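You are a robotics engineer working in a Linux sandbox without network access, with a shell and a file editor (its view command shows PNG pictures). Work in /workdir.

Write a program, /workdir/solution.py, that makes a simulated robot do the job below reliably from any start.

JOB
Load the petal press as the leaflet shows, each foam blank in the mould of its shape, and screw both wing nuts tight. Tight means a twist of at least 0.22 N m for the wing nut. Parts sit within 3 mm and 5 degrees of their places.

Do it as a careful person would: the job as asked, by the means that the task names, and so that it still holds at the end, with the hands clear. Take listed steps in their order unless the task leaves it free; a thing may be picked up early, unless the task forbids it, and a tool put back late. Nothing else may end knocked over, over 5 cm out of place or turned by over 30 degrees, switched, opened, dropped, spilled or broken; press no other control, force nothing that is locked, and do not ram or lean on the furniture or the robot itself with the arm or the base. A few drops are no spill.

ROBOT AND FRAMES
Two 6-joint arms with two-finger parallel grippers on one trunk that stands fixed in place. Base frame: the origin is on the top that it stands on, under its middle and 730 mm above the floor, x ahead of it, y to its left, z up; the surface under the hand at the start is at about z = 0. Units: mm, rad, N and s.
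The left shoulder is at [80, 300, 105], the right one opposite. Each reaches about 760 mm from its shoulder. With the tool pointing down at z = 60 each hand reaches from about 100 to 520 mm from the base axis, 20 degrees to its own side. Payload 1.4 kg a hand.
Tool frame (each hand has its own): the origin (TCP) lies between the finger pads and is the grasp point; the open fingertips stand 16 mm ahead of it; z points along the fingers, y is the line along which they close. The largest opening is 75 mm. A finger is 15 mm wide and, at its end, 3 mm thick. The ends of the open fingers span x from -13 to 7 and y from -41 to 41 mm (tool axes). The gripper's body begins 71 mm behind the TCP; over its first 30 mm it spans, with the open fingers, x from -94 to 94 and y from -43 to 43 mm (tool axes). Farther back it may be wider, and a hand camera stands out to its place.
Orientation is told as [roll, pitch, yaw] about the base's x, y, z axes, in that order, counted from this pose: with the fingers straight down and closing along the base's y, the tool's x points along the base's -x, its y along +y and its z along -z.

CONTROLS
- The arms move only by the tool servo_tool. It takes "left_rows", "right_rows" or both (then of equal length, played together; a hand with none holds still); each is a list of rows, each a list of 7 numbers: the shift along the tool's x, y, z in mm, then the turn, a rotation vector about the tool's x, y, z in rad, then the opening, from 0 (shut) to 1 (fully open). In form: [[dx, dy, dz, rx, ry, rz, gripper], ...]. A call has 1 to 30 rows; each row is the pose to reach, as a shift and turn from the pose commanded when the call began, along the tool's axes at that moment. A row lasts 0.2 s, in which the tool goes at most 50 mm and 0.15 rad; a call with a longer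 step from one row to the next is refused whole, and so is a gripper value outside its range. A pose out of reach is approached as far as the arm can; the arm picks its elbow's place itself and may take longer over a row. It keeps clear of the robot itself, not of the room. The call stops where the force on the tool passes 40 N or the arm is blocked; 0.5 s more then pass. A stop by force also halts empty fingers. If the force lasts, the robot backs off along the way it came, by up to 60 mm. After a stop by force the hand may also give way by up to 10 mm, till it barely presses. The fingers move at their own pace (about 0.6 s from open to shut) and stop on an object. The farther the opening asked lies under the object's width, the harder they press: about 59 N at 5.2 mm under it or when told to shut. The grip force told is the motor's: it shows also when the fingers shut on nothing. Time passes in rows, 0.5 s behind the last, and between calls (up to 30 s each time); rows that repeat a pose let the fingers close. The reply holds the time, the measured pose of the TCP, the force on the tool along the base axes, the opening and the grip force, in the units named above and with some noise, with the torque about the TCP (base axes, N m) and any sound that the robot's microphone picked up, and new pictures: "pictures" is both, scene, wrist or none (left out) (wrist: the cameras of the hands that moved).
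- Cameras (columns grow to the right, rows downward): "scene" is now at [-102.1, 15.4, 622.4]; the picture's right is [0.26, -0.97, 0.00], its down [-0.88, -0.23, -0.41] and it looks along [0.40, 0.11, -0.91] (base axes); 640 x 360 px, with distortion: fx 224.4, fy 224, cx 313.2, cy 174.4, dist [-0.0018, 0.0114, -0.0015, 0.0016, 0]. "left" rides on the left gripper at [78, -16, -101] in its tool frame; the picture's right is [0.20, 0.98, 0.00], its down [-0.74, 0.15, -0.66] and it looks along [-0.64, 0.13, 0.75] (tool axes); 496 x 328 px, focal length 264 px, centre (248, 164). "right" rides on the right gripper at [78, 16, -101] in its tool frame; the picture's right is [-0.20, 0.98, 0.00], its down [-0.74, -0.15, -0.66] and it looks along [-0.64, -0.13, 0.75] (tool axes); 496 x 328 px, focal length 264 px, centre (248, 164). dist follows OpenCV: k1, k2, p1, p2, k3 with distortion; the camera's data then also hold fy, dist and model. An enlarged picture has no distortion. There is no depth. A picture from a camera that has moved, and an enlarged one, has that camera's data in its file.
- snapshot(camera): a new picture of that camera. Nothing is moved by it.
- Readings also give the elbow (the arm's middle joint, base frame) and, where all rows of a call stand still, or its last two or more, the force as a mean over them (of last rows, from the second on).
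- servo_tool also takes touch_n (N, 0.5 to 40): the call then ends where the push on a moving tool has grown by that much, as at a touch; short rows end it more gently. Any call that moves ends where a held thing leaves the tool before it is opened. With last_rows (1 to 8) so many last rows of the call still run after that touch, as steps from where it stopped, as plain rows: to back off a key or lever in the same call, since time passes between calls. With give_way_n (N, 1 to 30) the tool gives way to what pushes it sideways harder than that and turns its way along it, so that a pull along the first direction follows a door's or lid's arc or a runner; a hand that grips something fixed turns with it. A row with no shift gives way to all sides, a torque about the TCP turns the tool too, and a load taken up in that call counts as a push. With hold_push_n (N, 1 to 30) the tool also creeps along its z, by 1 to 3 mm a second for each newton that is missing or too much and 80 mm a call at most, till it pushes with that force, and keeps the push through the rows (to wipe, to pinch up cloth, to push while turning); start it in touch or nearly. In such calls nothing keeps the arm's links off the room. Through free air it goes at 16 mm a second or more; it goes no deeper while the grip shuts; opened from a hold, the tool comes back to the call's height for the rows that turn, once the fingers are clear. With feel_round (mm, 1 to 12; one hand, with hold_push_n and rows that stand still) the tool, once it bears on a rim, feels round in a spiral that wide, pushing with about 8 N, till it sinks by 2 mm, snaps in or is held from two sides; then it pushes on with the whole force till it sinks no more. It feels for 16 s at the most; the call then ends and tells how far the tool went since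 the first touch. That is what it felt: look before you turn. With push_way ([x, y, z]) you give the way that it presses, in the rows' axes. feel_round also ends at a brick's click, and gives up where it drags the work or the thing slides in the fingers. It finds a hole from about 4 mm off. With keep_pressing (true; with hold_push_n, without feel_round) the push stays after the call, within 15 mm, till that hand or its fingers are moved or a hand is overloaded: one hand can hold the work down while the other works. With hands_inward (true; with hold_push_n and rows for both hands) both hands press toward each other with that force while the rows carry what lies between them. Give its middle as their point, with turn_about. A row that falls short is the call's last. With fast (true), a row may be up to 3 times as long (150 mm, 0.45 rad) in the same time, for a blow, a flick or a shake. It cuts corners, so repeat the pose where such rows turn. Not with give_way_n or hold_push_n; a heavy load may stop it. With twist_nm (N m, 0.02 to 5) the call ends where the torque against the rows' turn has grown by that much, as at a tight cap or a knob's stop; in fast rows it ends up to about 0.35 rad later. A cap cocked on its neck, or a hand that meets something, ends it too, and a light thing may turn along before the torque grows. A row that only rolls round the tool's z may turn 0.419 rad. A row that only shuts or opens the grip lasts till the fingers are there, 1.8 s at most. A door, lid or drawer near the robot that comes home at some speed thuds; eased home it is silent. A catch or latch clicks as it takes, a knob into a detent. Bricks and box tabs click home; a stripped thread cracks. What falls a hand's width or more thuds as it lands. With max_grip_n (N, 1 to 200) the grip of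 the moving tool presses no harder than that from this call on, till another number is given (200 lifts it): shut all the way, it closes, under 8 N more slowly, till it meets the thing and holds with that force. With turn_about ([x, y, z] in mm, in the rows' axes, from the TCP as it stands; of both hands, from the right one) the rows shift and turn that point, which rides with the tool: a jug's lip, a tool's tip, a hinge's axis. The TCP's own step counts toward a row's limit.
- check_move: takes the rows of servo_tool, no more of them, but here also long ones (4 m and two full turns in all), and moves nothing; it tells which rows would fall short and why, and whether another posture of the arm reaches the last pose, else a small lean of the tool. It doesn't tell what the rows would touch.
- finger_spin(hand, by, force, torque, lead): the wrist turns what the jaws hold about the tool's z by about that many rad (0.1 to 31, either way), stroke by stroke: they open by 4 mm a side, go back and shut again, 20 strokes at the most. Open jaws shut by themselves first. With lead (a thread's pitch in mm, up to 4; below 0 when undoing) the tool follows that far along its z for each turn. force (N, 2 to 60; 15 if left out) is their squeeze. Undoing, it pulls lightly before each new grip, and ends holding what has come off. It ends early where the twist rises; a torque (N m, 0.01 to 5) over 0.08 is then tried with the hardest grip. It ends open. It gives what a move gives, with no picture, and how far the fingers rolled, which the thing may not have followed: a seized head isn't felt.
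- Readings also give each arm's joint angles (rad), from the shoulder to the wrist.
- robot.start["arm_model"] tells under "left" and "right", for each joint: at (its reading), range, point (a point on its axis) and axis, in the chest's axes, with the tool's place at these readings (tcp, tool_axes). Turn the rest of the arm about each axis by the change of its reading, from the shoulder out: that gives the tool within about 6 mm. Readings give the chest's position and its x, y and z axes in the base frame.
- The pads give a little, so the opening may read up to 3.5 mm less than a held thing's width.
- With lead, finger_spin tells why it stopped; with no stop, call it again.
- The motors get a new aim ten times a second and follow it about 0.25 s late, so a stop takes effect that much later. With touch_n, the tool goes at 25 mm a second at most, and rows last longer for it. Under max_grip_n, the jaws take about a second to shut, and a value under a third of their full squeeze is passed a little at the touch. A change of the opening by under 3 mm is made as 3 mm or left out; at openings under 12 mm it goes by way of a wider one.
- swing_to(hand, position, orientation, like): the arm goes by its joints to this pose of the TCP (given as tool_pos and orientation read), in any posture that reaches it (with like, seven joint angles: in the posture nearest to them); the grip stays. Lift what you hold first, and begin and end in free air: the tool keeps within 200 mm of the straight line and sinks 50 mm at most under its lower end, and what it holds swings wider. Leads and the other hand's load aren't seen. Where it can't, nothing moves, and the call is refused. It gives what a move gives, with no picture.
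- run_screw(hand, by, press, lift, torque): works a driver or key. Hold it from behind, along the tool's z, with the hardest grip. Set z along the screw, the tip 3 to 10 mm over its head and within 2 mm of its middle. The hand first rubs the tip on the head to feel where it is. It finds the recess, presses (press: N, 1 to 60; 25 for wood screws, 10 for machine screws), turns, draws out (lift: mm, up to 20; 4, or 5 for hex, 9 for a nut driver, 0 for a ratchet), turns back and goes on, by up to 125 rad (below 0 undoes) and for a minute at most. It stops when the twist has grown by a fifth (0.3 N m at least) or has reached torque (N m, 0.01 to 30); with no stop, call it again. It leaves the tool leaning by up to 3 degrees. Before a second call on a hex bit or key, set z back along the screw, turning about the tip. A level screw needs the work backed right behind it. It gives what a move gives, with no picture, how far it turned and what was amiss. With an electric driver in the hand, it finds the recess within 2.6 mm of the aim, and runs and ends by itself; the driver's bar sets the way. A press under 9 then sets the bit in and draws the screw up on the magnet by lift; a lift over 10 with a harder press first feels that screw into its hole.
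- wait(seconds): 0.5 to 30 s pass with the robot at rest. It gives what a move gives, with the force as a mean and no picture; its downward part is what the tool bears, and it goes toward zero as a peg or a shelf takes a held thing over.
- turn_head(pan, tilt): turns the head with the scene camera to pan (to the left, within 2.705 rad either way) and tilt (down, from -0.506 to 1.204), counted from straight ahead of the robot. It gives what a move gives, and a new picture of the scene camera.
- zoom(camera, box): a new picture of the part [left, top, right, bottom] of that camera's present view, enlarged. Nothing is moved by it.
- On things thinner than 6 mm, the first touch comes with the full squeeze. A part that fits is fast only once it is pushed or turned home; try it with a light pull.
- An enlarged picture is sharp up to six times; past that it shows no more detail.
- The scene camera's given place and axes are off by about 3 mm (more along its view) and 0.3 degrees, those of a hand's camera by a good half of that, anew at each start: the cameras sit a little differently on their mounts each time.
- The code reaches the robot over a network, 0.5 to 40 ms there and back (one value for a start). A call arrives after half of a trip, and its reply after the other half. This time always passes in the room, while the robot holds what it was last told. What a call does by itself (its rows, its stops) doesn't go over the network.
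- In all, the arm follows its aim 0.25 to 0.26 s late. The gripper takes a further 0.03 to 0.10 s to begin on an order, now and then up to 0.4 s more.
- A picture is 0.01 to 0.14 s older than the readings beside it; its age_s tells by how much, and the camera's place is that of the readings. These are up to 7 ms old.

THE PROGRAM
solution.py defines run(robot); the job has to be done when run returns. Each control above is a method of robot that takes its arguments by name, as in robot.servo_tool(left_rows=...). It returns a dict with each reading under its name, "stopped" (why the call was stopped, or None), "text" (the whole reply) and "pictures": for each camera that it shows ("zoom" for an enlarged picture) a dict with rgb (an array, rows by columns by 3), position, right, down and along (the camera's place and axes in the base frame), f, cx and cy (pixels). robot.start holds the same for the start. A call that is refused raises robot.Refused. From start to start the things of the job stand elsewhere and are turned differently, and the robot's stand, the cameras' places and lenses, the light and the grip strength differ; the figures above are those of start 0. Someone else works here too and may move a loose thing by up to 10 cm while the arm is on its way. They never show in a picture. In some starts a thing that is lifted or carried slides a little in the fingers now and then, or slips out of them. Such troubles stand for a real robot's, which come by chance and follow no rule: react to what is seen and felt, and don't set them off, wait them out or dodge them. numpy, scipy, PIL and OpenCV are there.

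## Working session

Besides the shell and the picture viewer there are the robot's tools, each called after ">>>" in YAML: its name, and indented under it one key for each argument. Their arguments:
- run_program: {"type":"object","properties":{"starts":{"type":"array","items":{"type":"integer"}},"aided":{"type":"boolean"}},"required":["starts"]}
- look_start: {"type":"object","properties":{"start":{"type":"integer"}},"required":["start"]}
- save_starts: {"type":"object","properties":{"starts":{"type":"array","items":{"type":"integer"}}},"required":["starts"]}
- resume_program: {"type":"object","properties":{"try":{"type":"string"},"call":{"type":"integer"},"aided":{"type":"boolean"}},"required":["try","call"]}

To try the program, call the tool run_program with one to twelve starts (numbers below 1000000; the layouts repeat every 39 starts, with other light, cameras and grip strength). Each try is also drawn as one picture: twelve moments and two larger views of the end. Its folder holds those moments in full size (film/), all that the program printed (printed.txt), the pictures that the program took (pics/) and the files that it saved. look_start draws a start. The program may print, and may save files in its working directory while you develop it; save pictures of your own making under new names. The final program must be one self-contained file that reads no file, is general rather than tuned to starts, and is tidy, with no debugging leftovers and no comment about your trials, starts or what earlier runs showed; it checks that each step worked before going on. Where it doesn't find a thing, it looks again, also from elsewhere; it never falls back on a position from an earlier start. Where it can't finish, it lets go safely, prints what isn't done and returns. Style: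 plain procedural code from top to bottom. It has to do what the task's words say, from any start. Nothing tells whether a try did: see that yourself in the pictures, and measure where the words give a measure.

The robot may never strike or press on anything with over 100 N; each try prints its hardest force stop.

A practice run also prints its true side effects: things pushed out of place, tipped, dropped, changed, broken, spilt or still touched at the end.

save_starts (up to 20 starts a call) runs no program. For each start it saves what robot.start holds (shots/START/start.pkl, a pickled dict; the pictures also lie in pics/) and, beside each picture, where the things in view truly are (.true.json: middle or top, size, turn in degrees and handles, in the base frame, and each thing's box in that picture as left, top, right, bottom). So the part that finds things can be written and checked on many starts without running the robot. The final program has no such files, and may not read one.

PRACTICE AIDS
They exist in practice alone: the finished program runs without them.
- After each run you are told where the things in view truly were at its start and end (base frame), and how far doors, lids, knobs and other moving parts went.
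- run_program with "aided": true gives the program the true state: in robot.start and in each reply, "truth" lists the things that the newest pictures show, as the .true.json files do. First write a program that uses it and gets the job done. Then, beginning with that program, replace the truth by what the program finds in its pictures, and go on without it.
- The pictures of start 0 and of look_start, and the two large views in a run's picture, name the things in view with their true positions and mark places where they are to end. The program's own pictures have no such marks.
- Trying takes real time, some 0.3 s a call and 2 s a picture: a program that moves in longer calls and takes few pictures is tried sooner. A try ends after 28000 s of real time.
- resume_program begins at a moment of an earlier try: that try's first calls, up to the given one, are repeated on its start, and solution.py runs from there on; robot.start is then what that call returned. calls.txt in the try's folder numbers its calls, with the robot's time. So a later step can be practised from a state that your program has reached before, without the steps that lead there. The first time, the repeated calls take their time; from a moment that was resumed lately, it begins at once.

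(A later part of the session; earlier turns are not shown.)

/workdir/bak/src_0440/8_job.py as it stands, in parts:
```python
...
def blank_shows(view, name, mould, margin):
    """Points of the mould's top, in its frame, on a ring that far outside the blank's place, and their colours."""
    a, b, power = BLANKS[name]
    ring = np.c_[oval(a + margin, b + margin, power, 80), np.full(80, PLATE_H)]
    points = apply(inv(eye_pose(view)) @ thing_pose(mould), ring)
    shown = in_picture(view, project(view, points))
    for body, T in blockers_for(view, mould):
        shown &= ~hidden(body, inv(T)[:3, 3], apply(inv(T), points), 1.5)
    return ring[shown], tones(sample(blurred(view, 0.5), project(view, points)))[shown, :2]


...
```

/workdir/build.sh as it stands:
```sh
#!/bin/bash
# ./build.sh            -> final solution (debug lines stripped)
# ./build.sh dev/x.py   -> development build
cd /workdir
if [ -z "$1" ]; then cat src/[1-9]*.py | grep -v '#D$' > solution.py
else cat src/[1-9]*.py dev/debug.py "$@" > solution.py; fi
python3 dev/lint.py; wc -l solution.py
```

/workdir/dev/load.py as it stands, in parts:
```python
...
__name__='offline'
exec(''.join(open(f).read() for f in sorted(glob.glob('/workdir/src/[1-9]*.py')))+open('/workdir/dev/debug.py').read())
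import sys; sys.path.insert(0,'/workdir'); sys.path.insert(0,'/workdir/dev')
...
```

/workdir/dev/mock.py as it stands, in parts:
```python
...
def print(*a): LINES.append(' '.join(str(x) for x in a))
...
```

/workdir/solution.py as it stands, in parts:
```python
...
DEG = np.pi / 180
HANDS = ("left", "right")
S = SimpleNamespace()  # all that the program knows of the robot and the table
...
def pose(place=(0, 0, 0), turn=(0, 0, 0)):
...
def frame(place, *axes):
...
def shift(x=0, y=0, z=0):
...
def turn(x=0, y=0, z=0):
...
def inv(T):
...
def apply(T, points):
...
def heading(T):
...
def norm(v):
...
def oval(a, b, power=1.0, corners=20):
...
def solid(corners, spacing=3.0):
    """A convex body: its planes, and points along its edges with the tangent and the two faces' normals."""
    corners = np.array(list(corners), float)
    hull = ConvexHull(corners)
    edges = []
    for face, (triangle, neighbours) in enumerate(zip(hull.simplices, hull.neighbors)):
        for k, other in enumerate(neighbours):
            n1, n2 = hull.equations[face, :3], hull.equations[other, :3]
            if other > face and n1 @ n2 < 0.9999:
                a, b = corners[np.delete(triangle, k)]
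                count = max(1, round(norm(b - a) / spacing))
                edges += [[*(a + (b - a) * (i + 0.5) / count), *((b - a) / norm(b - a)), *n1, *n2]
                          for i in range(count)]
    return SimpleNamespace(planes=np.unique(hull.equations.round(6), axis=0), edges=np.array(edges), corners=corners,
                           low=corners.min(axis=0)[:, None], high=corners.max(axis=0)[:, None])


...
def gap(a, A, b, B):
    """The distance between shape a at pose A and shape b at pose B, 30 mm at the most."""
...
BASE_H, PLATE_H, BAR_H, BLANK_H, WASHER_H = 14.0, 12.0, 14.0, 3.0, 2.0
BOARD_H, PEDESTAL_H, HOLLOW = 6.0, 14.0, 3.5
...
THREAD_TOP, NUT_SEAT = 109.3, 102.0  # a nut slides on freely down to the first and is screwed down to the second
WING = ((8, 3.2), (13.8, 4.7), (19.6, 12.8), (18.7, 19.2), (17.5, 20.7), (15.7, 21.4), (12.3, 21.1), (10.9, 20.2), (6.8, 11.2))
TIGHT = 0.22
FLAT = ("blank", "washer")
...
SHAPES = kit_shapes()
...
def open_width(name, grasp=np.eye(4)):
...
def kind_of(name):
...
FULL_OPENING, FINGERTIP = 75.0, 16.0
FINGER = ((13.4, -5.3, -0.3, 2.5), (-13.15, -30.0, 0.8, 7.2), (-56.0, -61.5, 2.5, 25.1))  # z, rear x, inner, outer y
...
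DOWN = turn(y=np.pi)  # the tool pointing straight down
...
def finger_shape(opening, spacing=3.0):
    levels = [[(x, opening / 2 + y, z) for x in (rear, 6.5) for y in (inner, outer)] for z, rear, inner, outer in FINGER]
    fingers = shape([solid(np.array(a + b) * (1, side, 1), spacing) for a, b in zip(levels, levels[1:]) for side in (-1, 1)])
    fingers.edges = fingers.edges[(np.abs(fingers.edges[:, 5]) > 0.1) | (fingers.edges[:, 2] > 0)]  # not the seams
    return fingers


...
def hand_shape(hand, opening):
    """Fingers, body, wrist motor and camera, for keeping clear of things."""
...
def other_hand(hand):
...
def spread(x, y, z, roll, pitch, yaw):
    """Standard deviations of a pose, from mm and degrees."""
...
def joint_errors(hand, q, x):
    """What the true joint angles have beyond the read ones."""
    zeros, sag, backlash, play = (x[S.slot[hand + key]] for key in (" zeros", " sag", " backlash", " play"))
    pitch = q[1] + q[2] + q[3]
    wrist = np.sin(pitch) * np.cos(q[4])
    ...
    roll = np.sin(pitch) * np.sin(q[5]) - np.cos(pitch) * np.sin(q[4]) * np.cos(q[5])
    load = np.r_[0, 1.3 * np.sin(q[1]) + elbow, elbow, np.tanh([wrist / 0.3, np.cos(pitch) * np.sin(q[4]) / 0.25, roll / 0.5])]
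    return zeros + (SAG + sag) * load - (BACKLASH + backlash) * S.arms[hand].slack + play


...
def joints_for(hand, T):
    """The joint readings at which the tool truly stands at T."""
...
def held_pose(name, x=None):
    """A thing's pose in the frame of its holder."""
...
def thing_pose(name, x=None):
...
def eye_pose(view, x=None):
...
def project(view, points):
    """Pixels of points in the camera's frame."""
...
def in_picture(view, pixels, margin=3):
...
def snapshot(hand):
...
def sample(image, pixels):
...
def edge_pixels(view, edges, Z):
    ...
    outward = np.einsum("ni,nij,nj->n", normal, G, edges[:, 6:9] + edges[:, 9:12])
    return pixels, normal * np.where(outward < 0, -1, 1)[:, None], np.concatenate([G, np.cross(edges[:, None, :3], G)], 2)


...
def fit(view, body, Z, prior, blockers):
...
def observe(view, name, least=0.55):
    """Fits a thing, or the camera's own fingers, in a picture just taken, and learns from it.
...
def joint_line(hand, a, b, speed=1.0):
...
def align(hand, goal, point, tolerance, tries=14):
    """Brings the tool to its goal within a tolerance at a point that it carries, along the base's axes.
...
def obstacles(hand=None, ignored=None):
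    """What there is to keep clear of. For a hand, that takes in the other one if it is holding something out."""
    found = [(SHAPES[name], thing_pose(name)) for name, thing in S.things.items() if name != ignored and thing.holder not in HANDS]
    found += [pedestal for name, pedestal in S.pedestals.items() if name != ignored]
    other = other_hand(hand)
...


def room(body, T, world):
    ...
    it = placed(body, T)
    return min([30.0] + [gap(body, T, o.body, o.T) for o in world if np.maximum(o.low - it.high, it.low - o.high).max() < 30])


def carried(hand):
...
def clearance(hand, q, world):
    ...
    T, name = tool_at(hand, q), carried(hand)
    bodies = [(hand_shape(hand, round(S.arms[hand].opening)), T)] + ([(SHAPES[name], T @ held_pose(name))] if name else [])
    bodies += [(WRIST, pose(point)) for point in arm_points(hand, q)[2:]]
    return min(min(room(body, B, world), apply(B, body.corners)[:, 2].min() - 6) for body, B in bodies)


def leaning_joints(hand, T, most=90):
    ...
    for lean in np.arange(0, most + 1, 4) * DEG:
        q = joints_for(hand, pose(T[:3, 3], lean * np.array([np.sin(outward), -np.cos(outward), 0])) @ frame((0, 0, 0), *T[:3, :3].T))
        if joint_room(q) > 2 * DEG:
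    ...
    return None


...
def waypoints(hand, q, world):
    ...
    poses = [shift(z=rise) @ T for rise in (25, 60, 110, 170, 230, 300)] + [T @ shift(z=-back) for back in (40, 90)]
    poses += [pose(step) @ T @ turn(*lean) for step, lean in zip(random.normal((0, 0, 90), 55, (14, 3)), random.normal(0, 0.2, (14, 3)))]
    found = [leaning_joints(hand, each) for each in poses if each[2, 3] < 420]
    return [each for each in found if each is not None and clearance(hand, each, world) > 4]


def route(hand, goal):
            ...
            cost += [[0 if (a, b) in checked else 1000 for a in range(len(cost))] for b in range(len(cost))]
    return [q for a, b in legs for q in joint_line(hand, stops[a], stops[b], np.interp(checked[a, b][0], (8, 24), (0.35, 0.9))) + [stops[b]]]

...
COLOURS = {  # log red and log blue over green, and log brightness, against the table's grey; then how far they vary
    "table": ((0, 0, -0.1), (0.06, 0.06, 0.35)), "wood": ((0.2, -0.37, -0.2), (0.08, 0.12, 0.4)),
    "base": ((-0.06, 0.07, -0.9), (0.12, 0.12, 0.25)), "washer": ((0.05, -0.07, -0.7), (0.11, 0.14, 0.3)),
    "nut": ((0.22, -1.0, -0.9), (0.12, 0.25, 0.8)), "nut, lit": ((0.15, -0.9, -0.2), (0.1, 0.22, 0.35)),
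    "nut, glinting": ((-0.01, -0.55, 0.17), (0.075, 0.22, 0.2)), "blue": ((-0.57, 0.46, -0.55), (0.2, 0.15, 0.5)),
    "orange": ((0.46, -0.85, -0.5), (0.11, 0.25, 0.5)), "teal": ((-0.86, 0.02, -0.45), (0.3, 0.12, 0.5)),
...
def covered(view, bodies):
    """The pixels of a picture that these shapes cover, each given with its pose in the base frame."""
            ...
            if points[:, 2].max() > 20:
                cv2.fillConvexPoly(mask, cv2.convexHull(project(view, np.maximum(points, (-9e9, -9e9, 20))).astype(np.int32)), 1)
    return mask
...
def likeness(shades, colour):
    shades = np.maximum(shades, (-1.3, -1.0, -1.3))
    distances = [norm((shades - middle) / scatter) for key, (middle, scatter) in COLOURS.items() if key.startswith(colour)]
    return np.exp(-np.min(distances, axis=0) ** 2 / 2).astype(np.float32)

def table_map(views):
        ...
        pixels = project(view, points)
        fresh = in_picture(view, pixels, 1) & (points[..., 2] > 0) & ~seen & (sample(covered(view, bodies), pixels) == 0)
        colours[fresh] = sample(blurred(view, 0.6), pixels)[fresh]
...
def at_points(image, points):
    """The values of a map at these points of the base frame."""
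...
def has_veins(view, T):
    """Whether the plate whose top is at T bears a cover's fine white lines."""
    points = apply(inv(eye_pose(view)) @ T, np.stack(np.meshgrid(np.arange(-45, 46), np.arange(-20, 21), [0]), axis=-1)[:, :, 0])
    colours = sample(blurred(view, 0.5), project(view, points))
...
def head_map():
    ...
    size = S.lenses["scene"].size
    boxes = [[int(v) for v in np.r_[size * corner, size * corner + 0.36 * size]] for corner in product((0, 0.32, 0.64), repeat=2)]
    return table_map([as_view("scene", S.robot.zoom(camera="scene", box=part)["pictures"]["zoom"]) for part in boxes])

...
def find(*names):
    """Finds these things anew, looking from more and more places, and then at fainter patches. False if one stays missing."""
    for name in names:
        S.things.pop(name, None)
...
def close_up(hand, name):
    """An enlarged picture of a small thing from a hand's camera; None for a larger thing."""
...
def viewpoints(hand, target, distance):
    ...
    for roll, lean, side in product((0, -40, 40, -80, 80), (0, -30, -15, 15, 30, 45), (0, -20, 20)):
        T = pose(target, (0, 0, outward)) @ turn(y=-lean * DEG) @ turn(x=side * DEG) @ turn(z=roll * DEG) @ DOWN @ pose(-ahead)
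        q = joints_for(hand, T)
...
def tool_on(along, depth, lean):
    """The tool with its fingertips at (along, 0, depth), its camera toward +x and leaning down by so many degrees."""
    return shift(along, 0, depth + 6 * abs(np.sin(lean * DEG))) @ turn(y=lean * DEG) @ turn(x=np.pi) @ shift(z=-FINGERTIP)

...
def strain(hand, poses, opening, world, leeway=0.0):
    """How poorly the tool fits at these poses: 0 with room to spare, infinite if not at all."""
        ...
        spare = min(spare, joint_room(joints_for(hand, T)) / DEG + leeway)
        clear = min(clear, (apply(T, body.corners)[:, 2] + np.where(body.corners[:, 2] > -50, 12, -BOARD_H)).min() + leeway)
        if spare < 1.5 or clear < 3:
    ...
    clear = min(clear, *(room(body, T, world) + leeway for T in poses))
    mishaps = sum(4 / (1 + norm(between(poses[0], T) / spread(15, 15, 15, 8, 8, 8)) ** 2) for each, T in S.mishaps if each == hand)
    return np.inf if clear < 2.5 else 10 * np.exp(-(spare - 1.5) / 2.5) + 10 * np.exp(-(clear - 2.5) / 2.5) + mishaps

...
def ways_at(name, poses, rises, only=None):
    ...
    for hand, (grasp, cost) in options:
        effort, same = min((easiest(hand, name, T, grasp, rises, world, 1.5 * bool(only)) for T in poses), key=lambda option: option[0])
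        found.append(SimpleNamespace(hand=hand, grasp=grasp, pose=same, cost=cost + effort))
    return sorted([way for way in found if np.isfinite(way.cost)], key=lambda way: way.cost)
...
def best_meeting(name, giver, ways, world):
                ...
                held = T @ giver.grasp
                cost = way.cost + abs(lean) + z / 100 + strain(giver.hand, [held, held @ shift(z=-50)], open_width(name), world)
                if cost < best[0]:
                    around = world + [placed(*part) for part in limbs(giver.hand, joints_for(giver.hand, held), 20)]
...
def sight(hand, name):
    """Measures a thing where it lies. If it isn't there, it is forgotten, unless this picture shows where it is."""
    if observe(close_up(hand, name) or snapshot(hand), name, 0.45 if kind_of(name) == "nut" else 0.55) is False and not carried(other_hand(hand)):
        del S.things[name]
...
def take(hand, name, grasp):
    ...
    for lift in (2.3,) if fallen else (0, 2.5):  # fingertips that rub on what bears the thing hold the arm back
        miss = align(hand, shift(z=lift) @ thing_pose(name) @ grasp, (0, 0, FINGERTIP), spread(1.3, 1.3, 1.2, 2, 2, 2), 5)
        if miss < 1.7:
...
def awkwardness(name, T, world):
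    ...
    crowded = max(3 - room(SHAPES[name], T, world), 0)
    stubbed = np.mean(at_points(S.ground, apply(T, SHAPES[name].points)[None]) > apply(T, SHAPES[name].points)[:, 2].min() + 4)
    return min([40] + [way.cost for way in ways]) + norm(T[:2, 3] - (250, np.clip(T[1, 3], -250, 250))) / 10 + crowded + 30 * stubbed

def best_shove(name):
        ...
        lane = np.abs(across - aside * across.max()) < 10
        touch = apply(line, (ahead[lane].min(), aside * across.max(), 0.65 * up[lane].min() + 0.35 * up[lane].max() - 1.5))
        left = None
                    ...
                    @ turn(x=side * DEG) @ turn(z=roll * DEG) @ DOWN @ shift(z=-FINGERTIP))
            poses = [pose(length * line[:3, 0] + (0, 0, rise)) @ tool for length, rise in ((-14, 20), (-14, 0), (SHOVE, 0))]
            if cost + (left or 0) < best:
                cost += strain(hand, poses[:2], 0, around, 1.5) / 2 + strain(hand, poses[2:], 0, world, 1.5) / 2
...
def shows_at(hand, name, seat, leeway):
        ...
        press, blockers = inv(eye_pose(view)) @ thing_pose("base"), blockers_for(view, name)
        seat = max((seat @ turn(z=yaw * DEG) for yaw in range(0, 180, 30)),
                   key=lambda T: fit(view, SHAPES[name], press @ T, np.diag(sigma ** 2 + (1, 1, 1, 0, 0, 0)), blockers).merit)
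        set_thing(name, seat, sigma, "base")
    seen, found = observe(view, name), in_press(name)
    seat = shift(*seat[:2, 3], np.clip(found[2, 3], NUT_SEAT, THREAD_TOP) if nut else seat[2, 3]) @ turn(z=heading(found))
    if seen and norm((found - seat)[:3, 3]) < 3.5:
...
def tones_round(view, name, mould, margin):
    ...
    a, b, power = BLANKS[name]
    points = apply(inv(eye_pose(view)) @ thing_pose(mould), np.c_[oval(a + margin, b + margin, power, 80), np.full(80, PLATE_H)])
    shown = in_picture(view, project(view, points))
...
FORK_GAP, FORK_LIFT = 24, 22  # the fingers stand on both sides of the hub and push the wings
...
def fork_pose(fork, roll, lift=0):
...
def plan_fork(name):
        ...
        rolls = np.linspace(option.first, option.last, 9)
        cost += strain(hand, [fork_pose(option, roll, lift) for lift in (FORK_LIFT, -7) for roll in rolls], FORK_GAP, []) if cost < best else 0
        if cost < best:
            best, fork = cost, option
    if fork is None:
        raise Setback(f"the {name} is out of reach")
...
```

```bash
cd /workdir && cat > /tmp/wrap.py <<'EOF'
import glob
R=[
('''WING = ((8, 3.2), (13.8, 4.7), (19.6, 12.8), (18.7, 19.2), (17.5, 20.7), (15.7, 21.4), (12.3, 21.1), (10.9, 20.2), (6.8, 11.2))''',
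'''WING = ((8, 3.2), (13.8, 4.7), (19.6, 12.8), (18.7, 19.2), (17.5, 20.7), (15.7, 21.4), (12.3, 21.1), (10.9, 20.2),
        (6.8, 11.2))  # a wing's outline: radius, height'''),
('''for x in (rear, 6.5) for y in (inner, outer)] for z, rear, inner, outer in FINGER]''',
'''for x in (rear, 6.5) for y in (inner, outer)]
              for z, rear, inner, outer in FINGER]'''),
('''spacing) for a, b in zip(levels, levels[1:]) for side in (-1, 1)])''',
'''spacing)
                     for a, b in zip(levels, levels[1:]) for side in (-1, 1)])'''),
('''elbow, elbow, np.tanh([wrist / 0.3,''','''elbow, elbow,
                 np.tanh([wrist / 0.3,'''),
('''    return pixels, normal * np.where(outward < 0, -1, 1)[:, None], np.concatenate([G, np.cross(edges[:, None, :3], G)], 2)''',
'''    motion = np.concatenate([G, np.cross(edges[:, None, :3], G)], 2)
    return pixels, normal * np.where(outward < 0, -1, 1)[:, None], motion'''),
('''for name, thing in S.things.items() if name != ignored and thing.holder not in HANDS]''',
'''for name, thing in S.things.items()
             if name != ignored and thing.holder not in HANDS]'''),
('''    return min([30.0] + [gap(body, T, o.body, o.T) for o in world if np.maximum(o.low - it.high, it.low - o.high).max() < 30])''',
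'''    near = [each for each in world if np.maximum(each.low - it.high, it.low - each.high).max() < 30]
    return min([30.0] + [gap(body, T, each.body, each.T) for each in near])'''),
('''    bodies = [(hand_shape(hand, round(S.arms[hand].opening)), T)] + ([(SHAPES[name], T @ held_pose(name))] if name else [])''',
'''    bodies = [(hand_shape(hand, round(S.arms[hand].opening)), T)]
    bodies += [(SHAPES[name], T @ held_pose(name))] if name else []'''),
('''        q = joints_for(hand, pose(T[:3, 3], lean * np.array([np.sin(outward), -np.cos(outward), 0])) @ frame((0, 0, 0), *T[:3, :3].T))''',
'''        leaning = pose(T[:3, 3], lean * np.array([np.sin(outward), -np.cos(outward), 0]))
        q = joints_for(hand, leaning @ frame((0, 0, 0), *T[:3, :3].T))'''),
('''turn(*lean) for step, lean in zip(random''','''turn(*lean)
              for step, lean in zip(random'''),
('''    return [q for a, b in legs for q in joint_line(hand, stops[a], stops[b], np.interp(checked[a, b][0], (8, 24), (0.35, 0.9))) + [stops[b]]]''',
'''    speeds = np.interp([checked[leg][0] for leg in legs], (8, 24), (0.35, 0.9))
    return [q for (a, b), speed in zip(legs, speeds) for q in joint_line(hand, stops[a], stops[b], speed) + [stops[b]]]'''),
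('''                cv2.fillConvexPoly(mask, cv2.convexHull(project(view, np.maximum(points, (-9e9, -9e9, 20))).astype(np.int32)), 1)''',
'''                pixels = project(view, np.maximum(points, (-9e9, -9e9, 20)))
                cv2.fillConvexPoly(mask, cv2.convexHull(pixels.astype(np.int32)), 1)'''),
('''/ scatter) for key, (middle, scatter) in COLOURS''','''/ scatter)
                 for key, (middle, scatter) in COLOURS'''),
('''        fresh = in_picture(view, pixels, 1) & (points[..., 2] > 0) & ~seen & (sample(covered(view, bodies), pixels) == 0)''',
'''        shown = in_picture(view, pixels, 1) & (points[..., 2] > 0) & (sample(covered(view, bodies), pixels) == 0)
        fresh = shown & ~seen'''),
('''    points = apply(inv(eye_pose(view)) @ T, np.stack(np.meshgrid(np.arange(-45, 46), np.arange(-20, 21), [0]), axis=-1)[:, :, 0])''',
'''    face = np.stack(np.meshgrid(np.arange(-45, 46), np.arange(-20, 21), [0]), axis=-1)[:, :, 0]
    points = apply(inv(eye_pose(view)) @ T, face)'''),
('''0.36 * size]] for corner in product''','''0.36 * size]]
             for corner in product'''),
('''    """Finds these things anew, looking from more and more places, and then at fainter patches. False if one stays missing."""''',
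'''    """Finds these things anew, looking from more and more places, and then at fainter patches.
    False if one stays missing."""'''),
('''        T = pose(target, (0, 0, outward)) @ turn(y=-lean * DEG) @ turn(x=side * DEG) @ turn(z=roll * DEG) @ DOWN @ pose(-ahead)''',
'''        T = (pose(target, (0, 0, outward)) @ turn(y=-lean * DEG) @ turn(x=side * DEG) @ turn(z=roll * DEG)
             @ DOWN @ pose(-ahead))'''),
('''    return shift(along, 0, depth + 6 * abs(np.sin(lean * DEG))) @ turn(y=lean * DEG) @ turn(x=np.pi) @ shift(z=-FINGERTIP)''',
'''    tips = shift(along, 0, depth + 6 * abs(np.sin(lean * DEG)))
    return tips @ turn(y=lean * DEG) @ turn(x=np.pi) @ shift(z=-FINGERTIP)'''),
('''        clear = min(clear, (apply(T, body.corners)[:, 2] + np.where(body.corners[:, 2] > -50, 12, -BOARD_H)).min() + leeway)''',
'''        heights = apply(T, body.corners)[:, 2] + np.where(body.corners[:, 2] > -50, 12, -BOARD_H)
        clear = min(clear, heights.min() + leeway)'''),
('''** 2) for each, T in S.mishaps if each == hand)''','''** 2)
                  for each, T in S.mishaps if each == hand)'''),
('''1.5 * bool(only)) for T in poses), key=lambda''','''1.5 * bool(only)) for T in poses),
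                           key=lambda'''),
('''                cost = way.cost + abs(lean) + z / 100 + strain(giver.hand, [held, held @ shift(z=-50)], open_width(name), world)''',
'''                cost = way.cost + abs(lean) + z / 100
                cost += strain(giver.hand, [held, held @ shift(z=-50)], open_width(name), world)'''),
('''    if observe(close_up(hand, name) or snapshot(hand), name, 0.45 if kind_of(name) == "nut" else 0.55) is False and not carried(other_hand(hand)):''',
'''    seen = observe(close_up(hand, name) or snapshot(hand), name, 0.45 if kind_of(name) == "nut" else 0.55)
    if seen is False and not carried(other_hand(hand)):'''),
('''        miss = align(hand, shift(z=lift) @ thing_pose(name) @ grasp, (0, 0, FINGERTIP), spread(1.3, 1.3, 1.2, 2, 2, 2), 5)''',
'''        goal = shift(z=lift) @ thing_pose(name) @ grasp
        miss = align(hand, goal, (0, 0, FINGERTIP), spread(1.3, 1.3, 1.2, 2, 2, 2), 5)'''),
('''    stubbed = np.mean(at_points(S.ground, apply(T, SHAPES[name].points)[None]) > apply(T, SHAPES[name].points)[:, 2].min() + 4)
    return min([40] + [way.cost for way in ways]) + norm(T[:2, 3] - (250, np.clip(T[1, 3], -250, 250))) / 10 + crowded + 30 * stubbed''',
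'''    points = apply(T, SHAPES[name].points)
    stubbed = np.mean(at_points(S.ground, points[None]) > points[:, 2].min() + 4)
    remote = norm(T[:2, 3] - (250, np.clip(T[1, 3], -250, 250)))
    return min([40] + [way.cost for way in ways]) + remote / 10 + crowded + 30 * stubbed'''),
('''        touch = apply(line, (ahead[lane].min(), aside * across.max(), 0.65 * up[lane].min() + 0.35 * up[lane].max() - 1.5))''',
'''        height = 0.65 * up[lane].min() + 0.35 * up[lane].max() - 1.5
        touch = apply(line, (ahead[lane].min(), aside * across.max(), height))'''),
('''(0, 0, rise)) @ tool for length, rise in''','''(0, 0, rise)) @ tool
                     for length, rise in'''),
('''        seat = max((seat @ turn(z=yaw * DEG) for yaw in range(0, 180, 30)),
                   key=lambda T: fit(view, SHAPES[name], press @ T, np.diag(sigma ** 2 + (1, 1, 1, 0, 0, 0)), blockers).merit)''',
'''        prior = np.diag(sigma ** 2 + (1, 1, 1, 0, 0, 0))
        seat = max((seat @ turn(z=yaw * DEG) for yaw in range(0, 180, 30)),
                   key=lambda T: fit(view, SHAPES[name], press @ T, prior, blockers).merit)'''),
('''    seat = shift(*seat[:2, 3], np.clip(found[2, 3], NUT_SEAT, THREAD_TOP) if nut else seat[2, 3]) @ turn(z=heading(found))''',
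'''    height = np.clip(found[2, 3], NUT_SEAT, THREAD_TOP) if nut else seat[2, 3]
    seat = shift(*seat[:2, 3], height) @ turn(z=heading(found))'''),
('''    points = apply(inv(eye_pose(view)) @ thing_pose(mould), np.c_[oval(a + margin, b + margin, power, 80), np.full(80, PLATE_H)])''',
'''    ring = np.c_[oval(a + margin, b + margin, power, 80), np.full(80, PLATE_H)]
    points = apply(inv(eye_pose(view)) @ thing_pose(mould), ring)'''),
('''        cost += strain(hand, [fork_pose(option, roll, lift) for lift in (FORK_LIFT, -7) for roll in rolls], FORK_GAP, []) if cost < best else 0''',
'''        if cost < best:
            poses = [fork_pose(option, roll, lift) for lift in (FORK_LIFT, -7) for roll in rolls]
            cost += strain(hand, poses, FORK_GAP, [])'''),
]
src={f:open(f).read() for f in sorted(glob.glob('/workdir/src/[1-9]*.py'))}
for a,b in R:
    hits=[f for f in src if a in src[f]]
    if len(hits)!=1 or src[hits[0]].count(a)!=1: print('MISS',len(hits),a[:80]); continue
    src[hits[0]]=src[hits[0]].replace(a,b)
for f,s in src.items(): open(f,'w').write(s)
EOF
python3 /tmp/wrap.py; ./build.sh; awk 'length > 120 {print FNR": "$0}' solution.py; grep -n '#D$' src/*.py | cut -c1-170
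```

```text
1983 solution.py
src/4_vision.py:163:                           count=len(edges),  #D
src/4_vision.py:201:        print(f"   fit {view.camera} {name}: only {shown}")  #D
src/4_vision.py:208:        debug_fit(view, name, body, Z, found, 0)  #D
src/4_vision.py:212:    debug_fit(view, name, body, Z, found, surprise)  #D
src/5_motion.py:30:        print("! slip", name, tool_pose(hand)[:3, 3])  #D
src/5_motion.py:67:            print("   SHORT", reply["text"].split("\n")[0][:200], arm.q / DEG)  #D
src/5_motion.py:70:            print("   STOPPED", reply["stopped"])  #D
src/5_motion.py:142:        before = arm.q  #D
src/5_motion.py:145:        print("     try", fmt(e * tolerance), change / DEG, (arm.q - before) / DEG)  #D
src/5_motion.py:146:    print("   align", attempt, fmt(error(arm.q) * tolerance))  #D
src/5_motion.py:283:    print(f"   travel {hand} legs={len(legs)} checks={len(checked) // 2} margin={-max(checked[leg][1] for leg in legs) / 0.2:.0f} least {min(checked[l
src/6_survey.py:110:        print(f"   candidate {name} {best.max():.2f} {GRID[cell][:2]} {heading(found[-1][0]) / DEG:.0f}")  #D
src/6_survey.py:122:    print(f"   veins {np.percentile(lines, 96):.2f}")  #D
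src/6_survey.py:141:    print(f"   nut overlap {best[0]:.2f}")  #D
src/6_survey.py:227:    print("   leaflet", S.fixtures[-1][1][:3, 3])  #D
src/7_handling.py:265:    print(f"   gripped {name}: {arm.opening:.1f} of {grip_width(name):.1f}, {S.reply[hand + '_gripper_force']} N")  #D
src/7_handling.py:282:    print("   held", fmt(between(inv(grasp), held_pose(name))))  #D
src/7_handling.py:289:    print("   meeting", cost, T is not None and (T[:3, 3], T[:3, 2], fmt(between(turn(x=np.pi), grasp))))  #D
src/7_handling.py:372:    print("   shove", best, plan and (plan[0], plan[1][1][:3, 3], plan[1][2][:3, 3], plan[1][1][:3, 2]))  #D
src/7_handling.py:402:        print(f"   plan {name}: {len(ways)} ways from {ways[0].cost:.1f}, direct {cost:.1f}, relay {detour:.1f}")  #D
src/7_handling.py:413:            print("   way", way.hand, fmt(between(turn(x=np.pi), way.grasp)))  #D
src/7_handling.py:418:            print("   relay", place[:3, 3], heading(place) / DEG)  #D
src/8_job.py:22:    show_rel(name, "base")  #D
src/8_job.py:47:        print("   off", fmt(off))  #D
src/8_job.py:72:        show_rel(name, "base")  #D
src/8_job.py:81:    show_rel(name, "base")  #D
src/8_job.py:96:    show_rel(name, mould)  #D
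src/8_job.py:121:    show_rel(name, "base")  #D
src/8_job.py:155:            print("   overhang", len(share), contrast, np.sort(share)[::-1][:8])  #D
src/8_job.py:156:            debug_fit(view, name, SHAPES[mould], inv(eye_pose(view)) @ thing_pose(mould), NO_FIT, 0)  #D
src/8_job.py:231:    print("   fork", round(best, 1), fork and (fork.hand, np.array([fork.lean, fork.dip, fork.first, fork.last]) / DEG))  #D
src/8_job.py:244:        print(f"   twist {roll / DEG:.0f} {forces(hand)}")  #D
src/8_job.py:273:        print(f"   stroke start {start / DEG:.0f} z {in_press(name)[2, 3]:.1f}")  #D
src/8_job.py:284:        print(f"   stroke end {end / DEG:.0f} free {free} tight {tight}")  #D
src/9_run.py:54:            print("! setback:", setback)  #D
src/9_run.py:63:            checkpoint(undone[0][0].replace(" ", "_"))  #D
src/9_run.py:64:            print("STEP", undone[0][0])  #D
```

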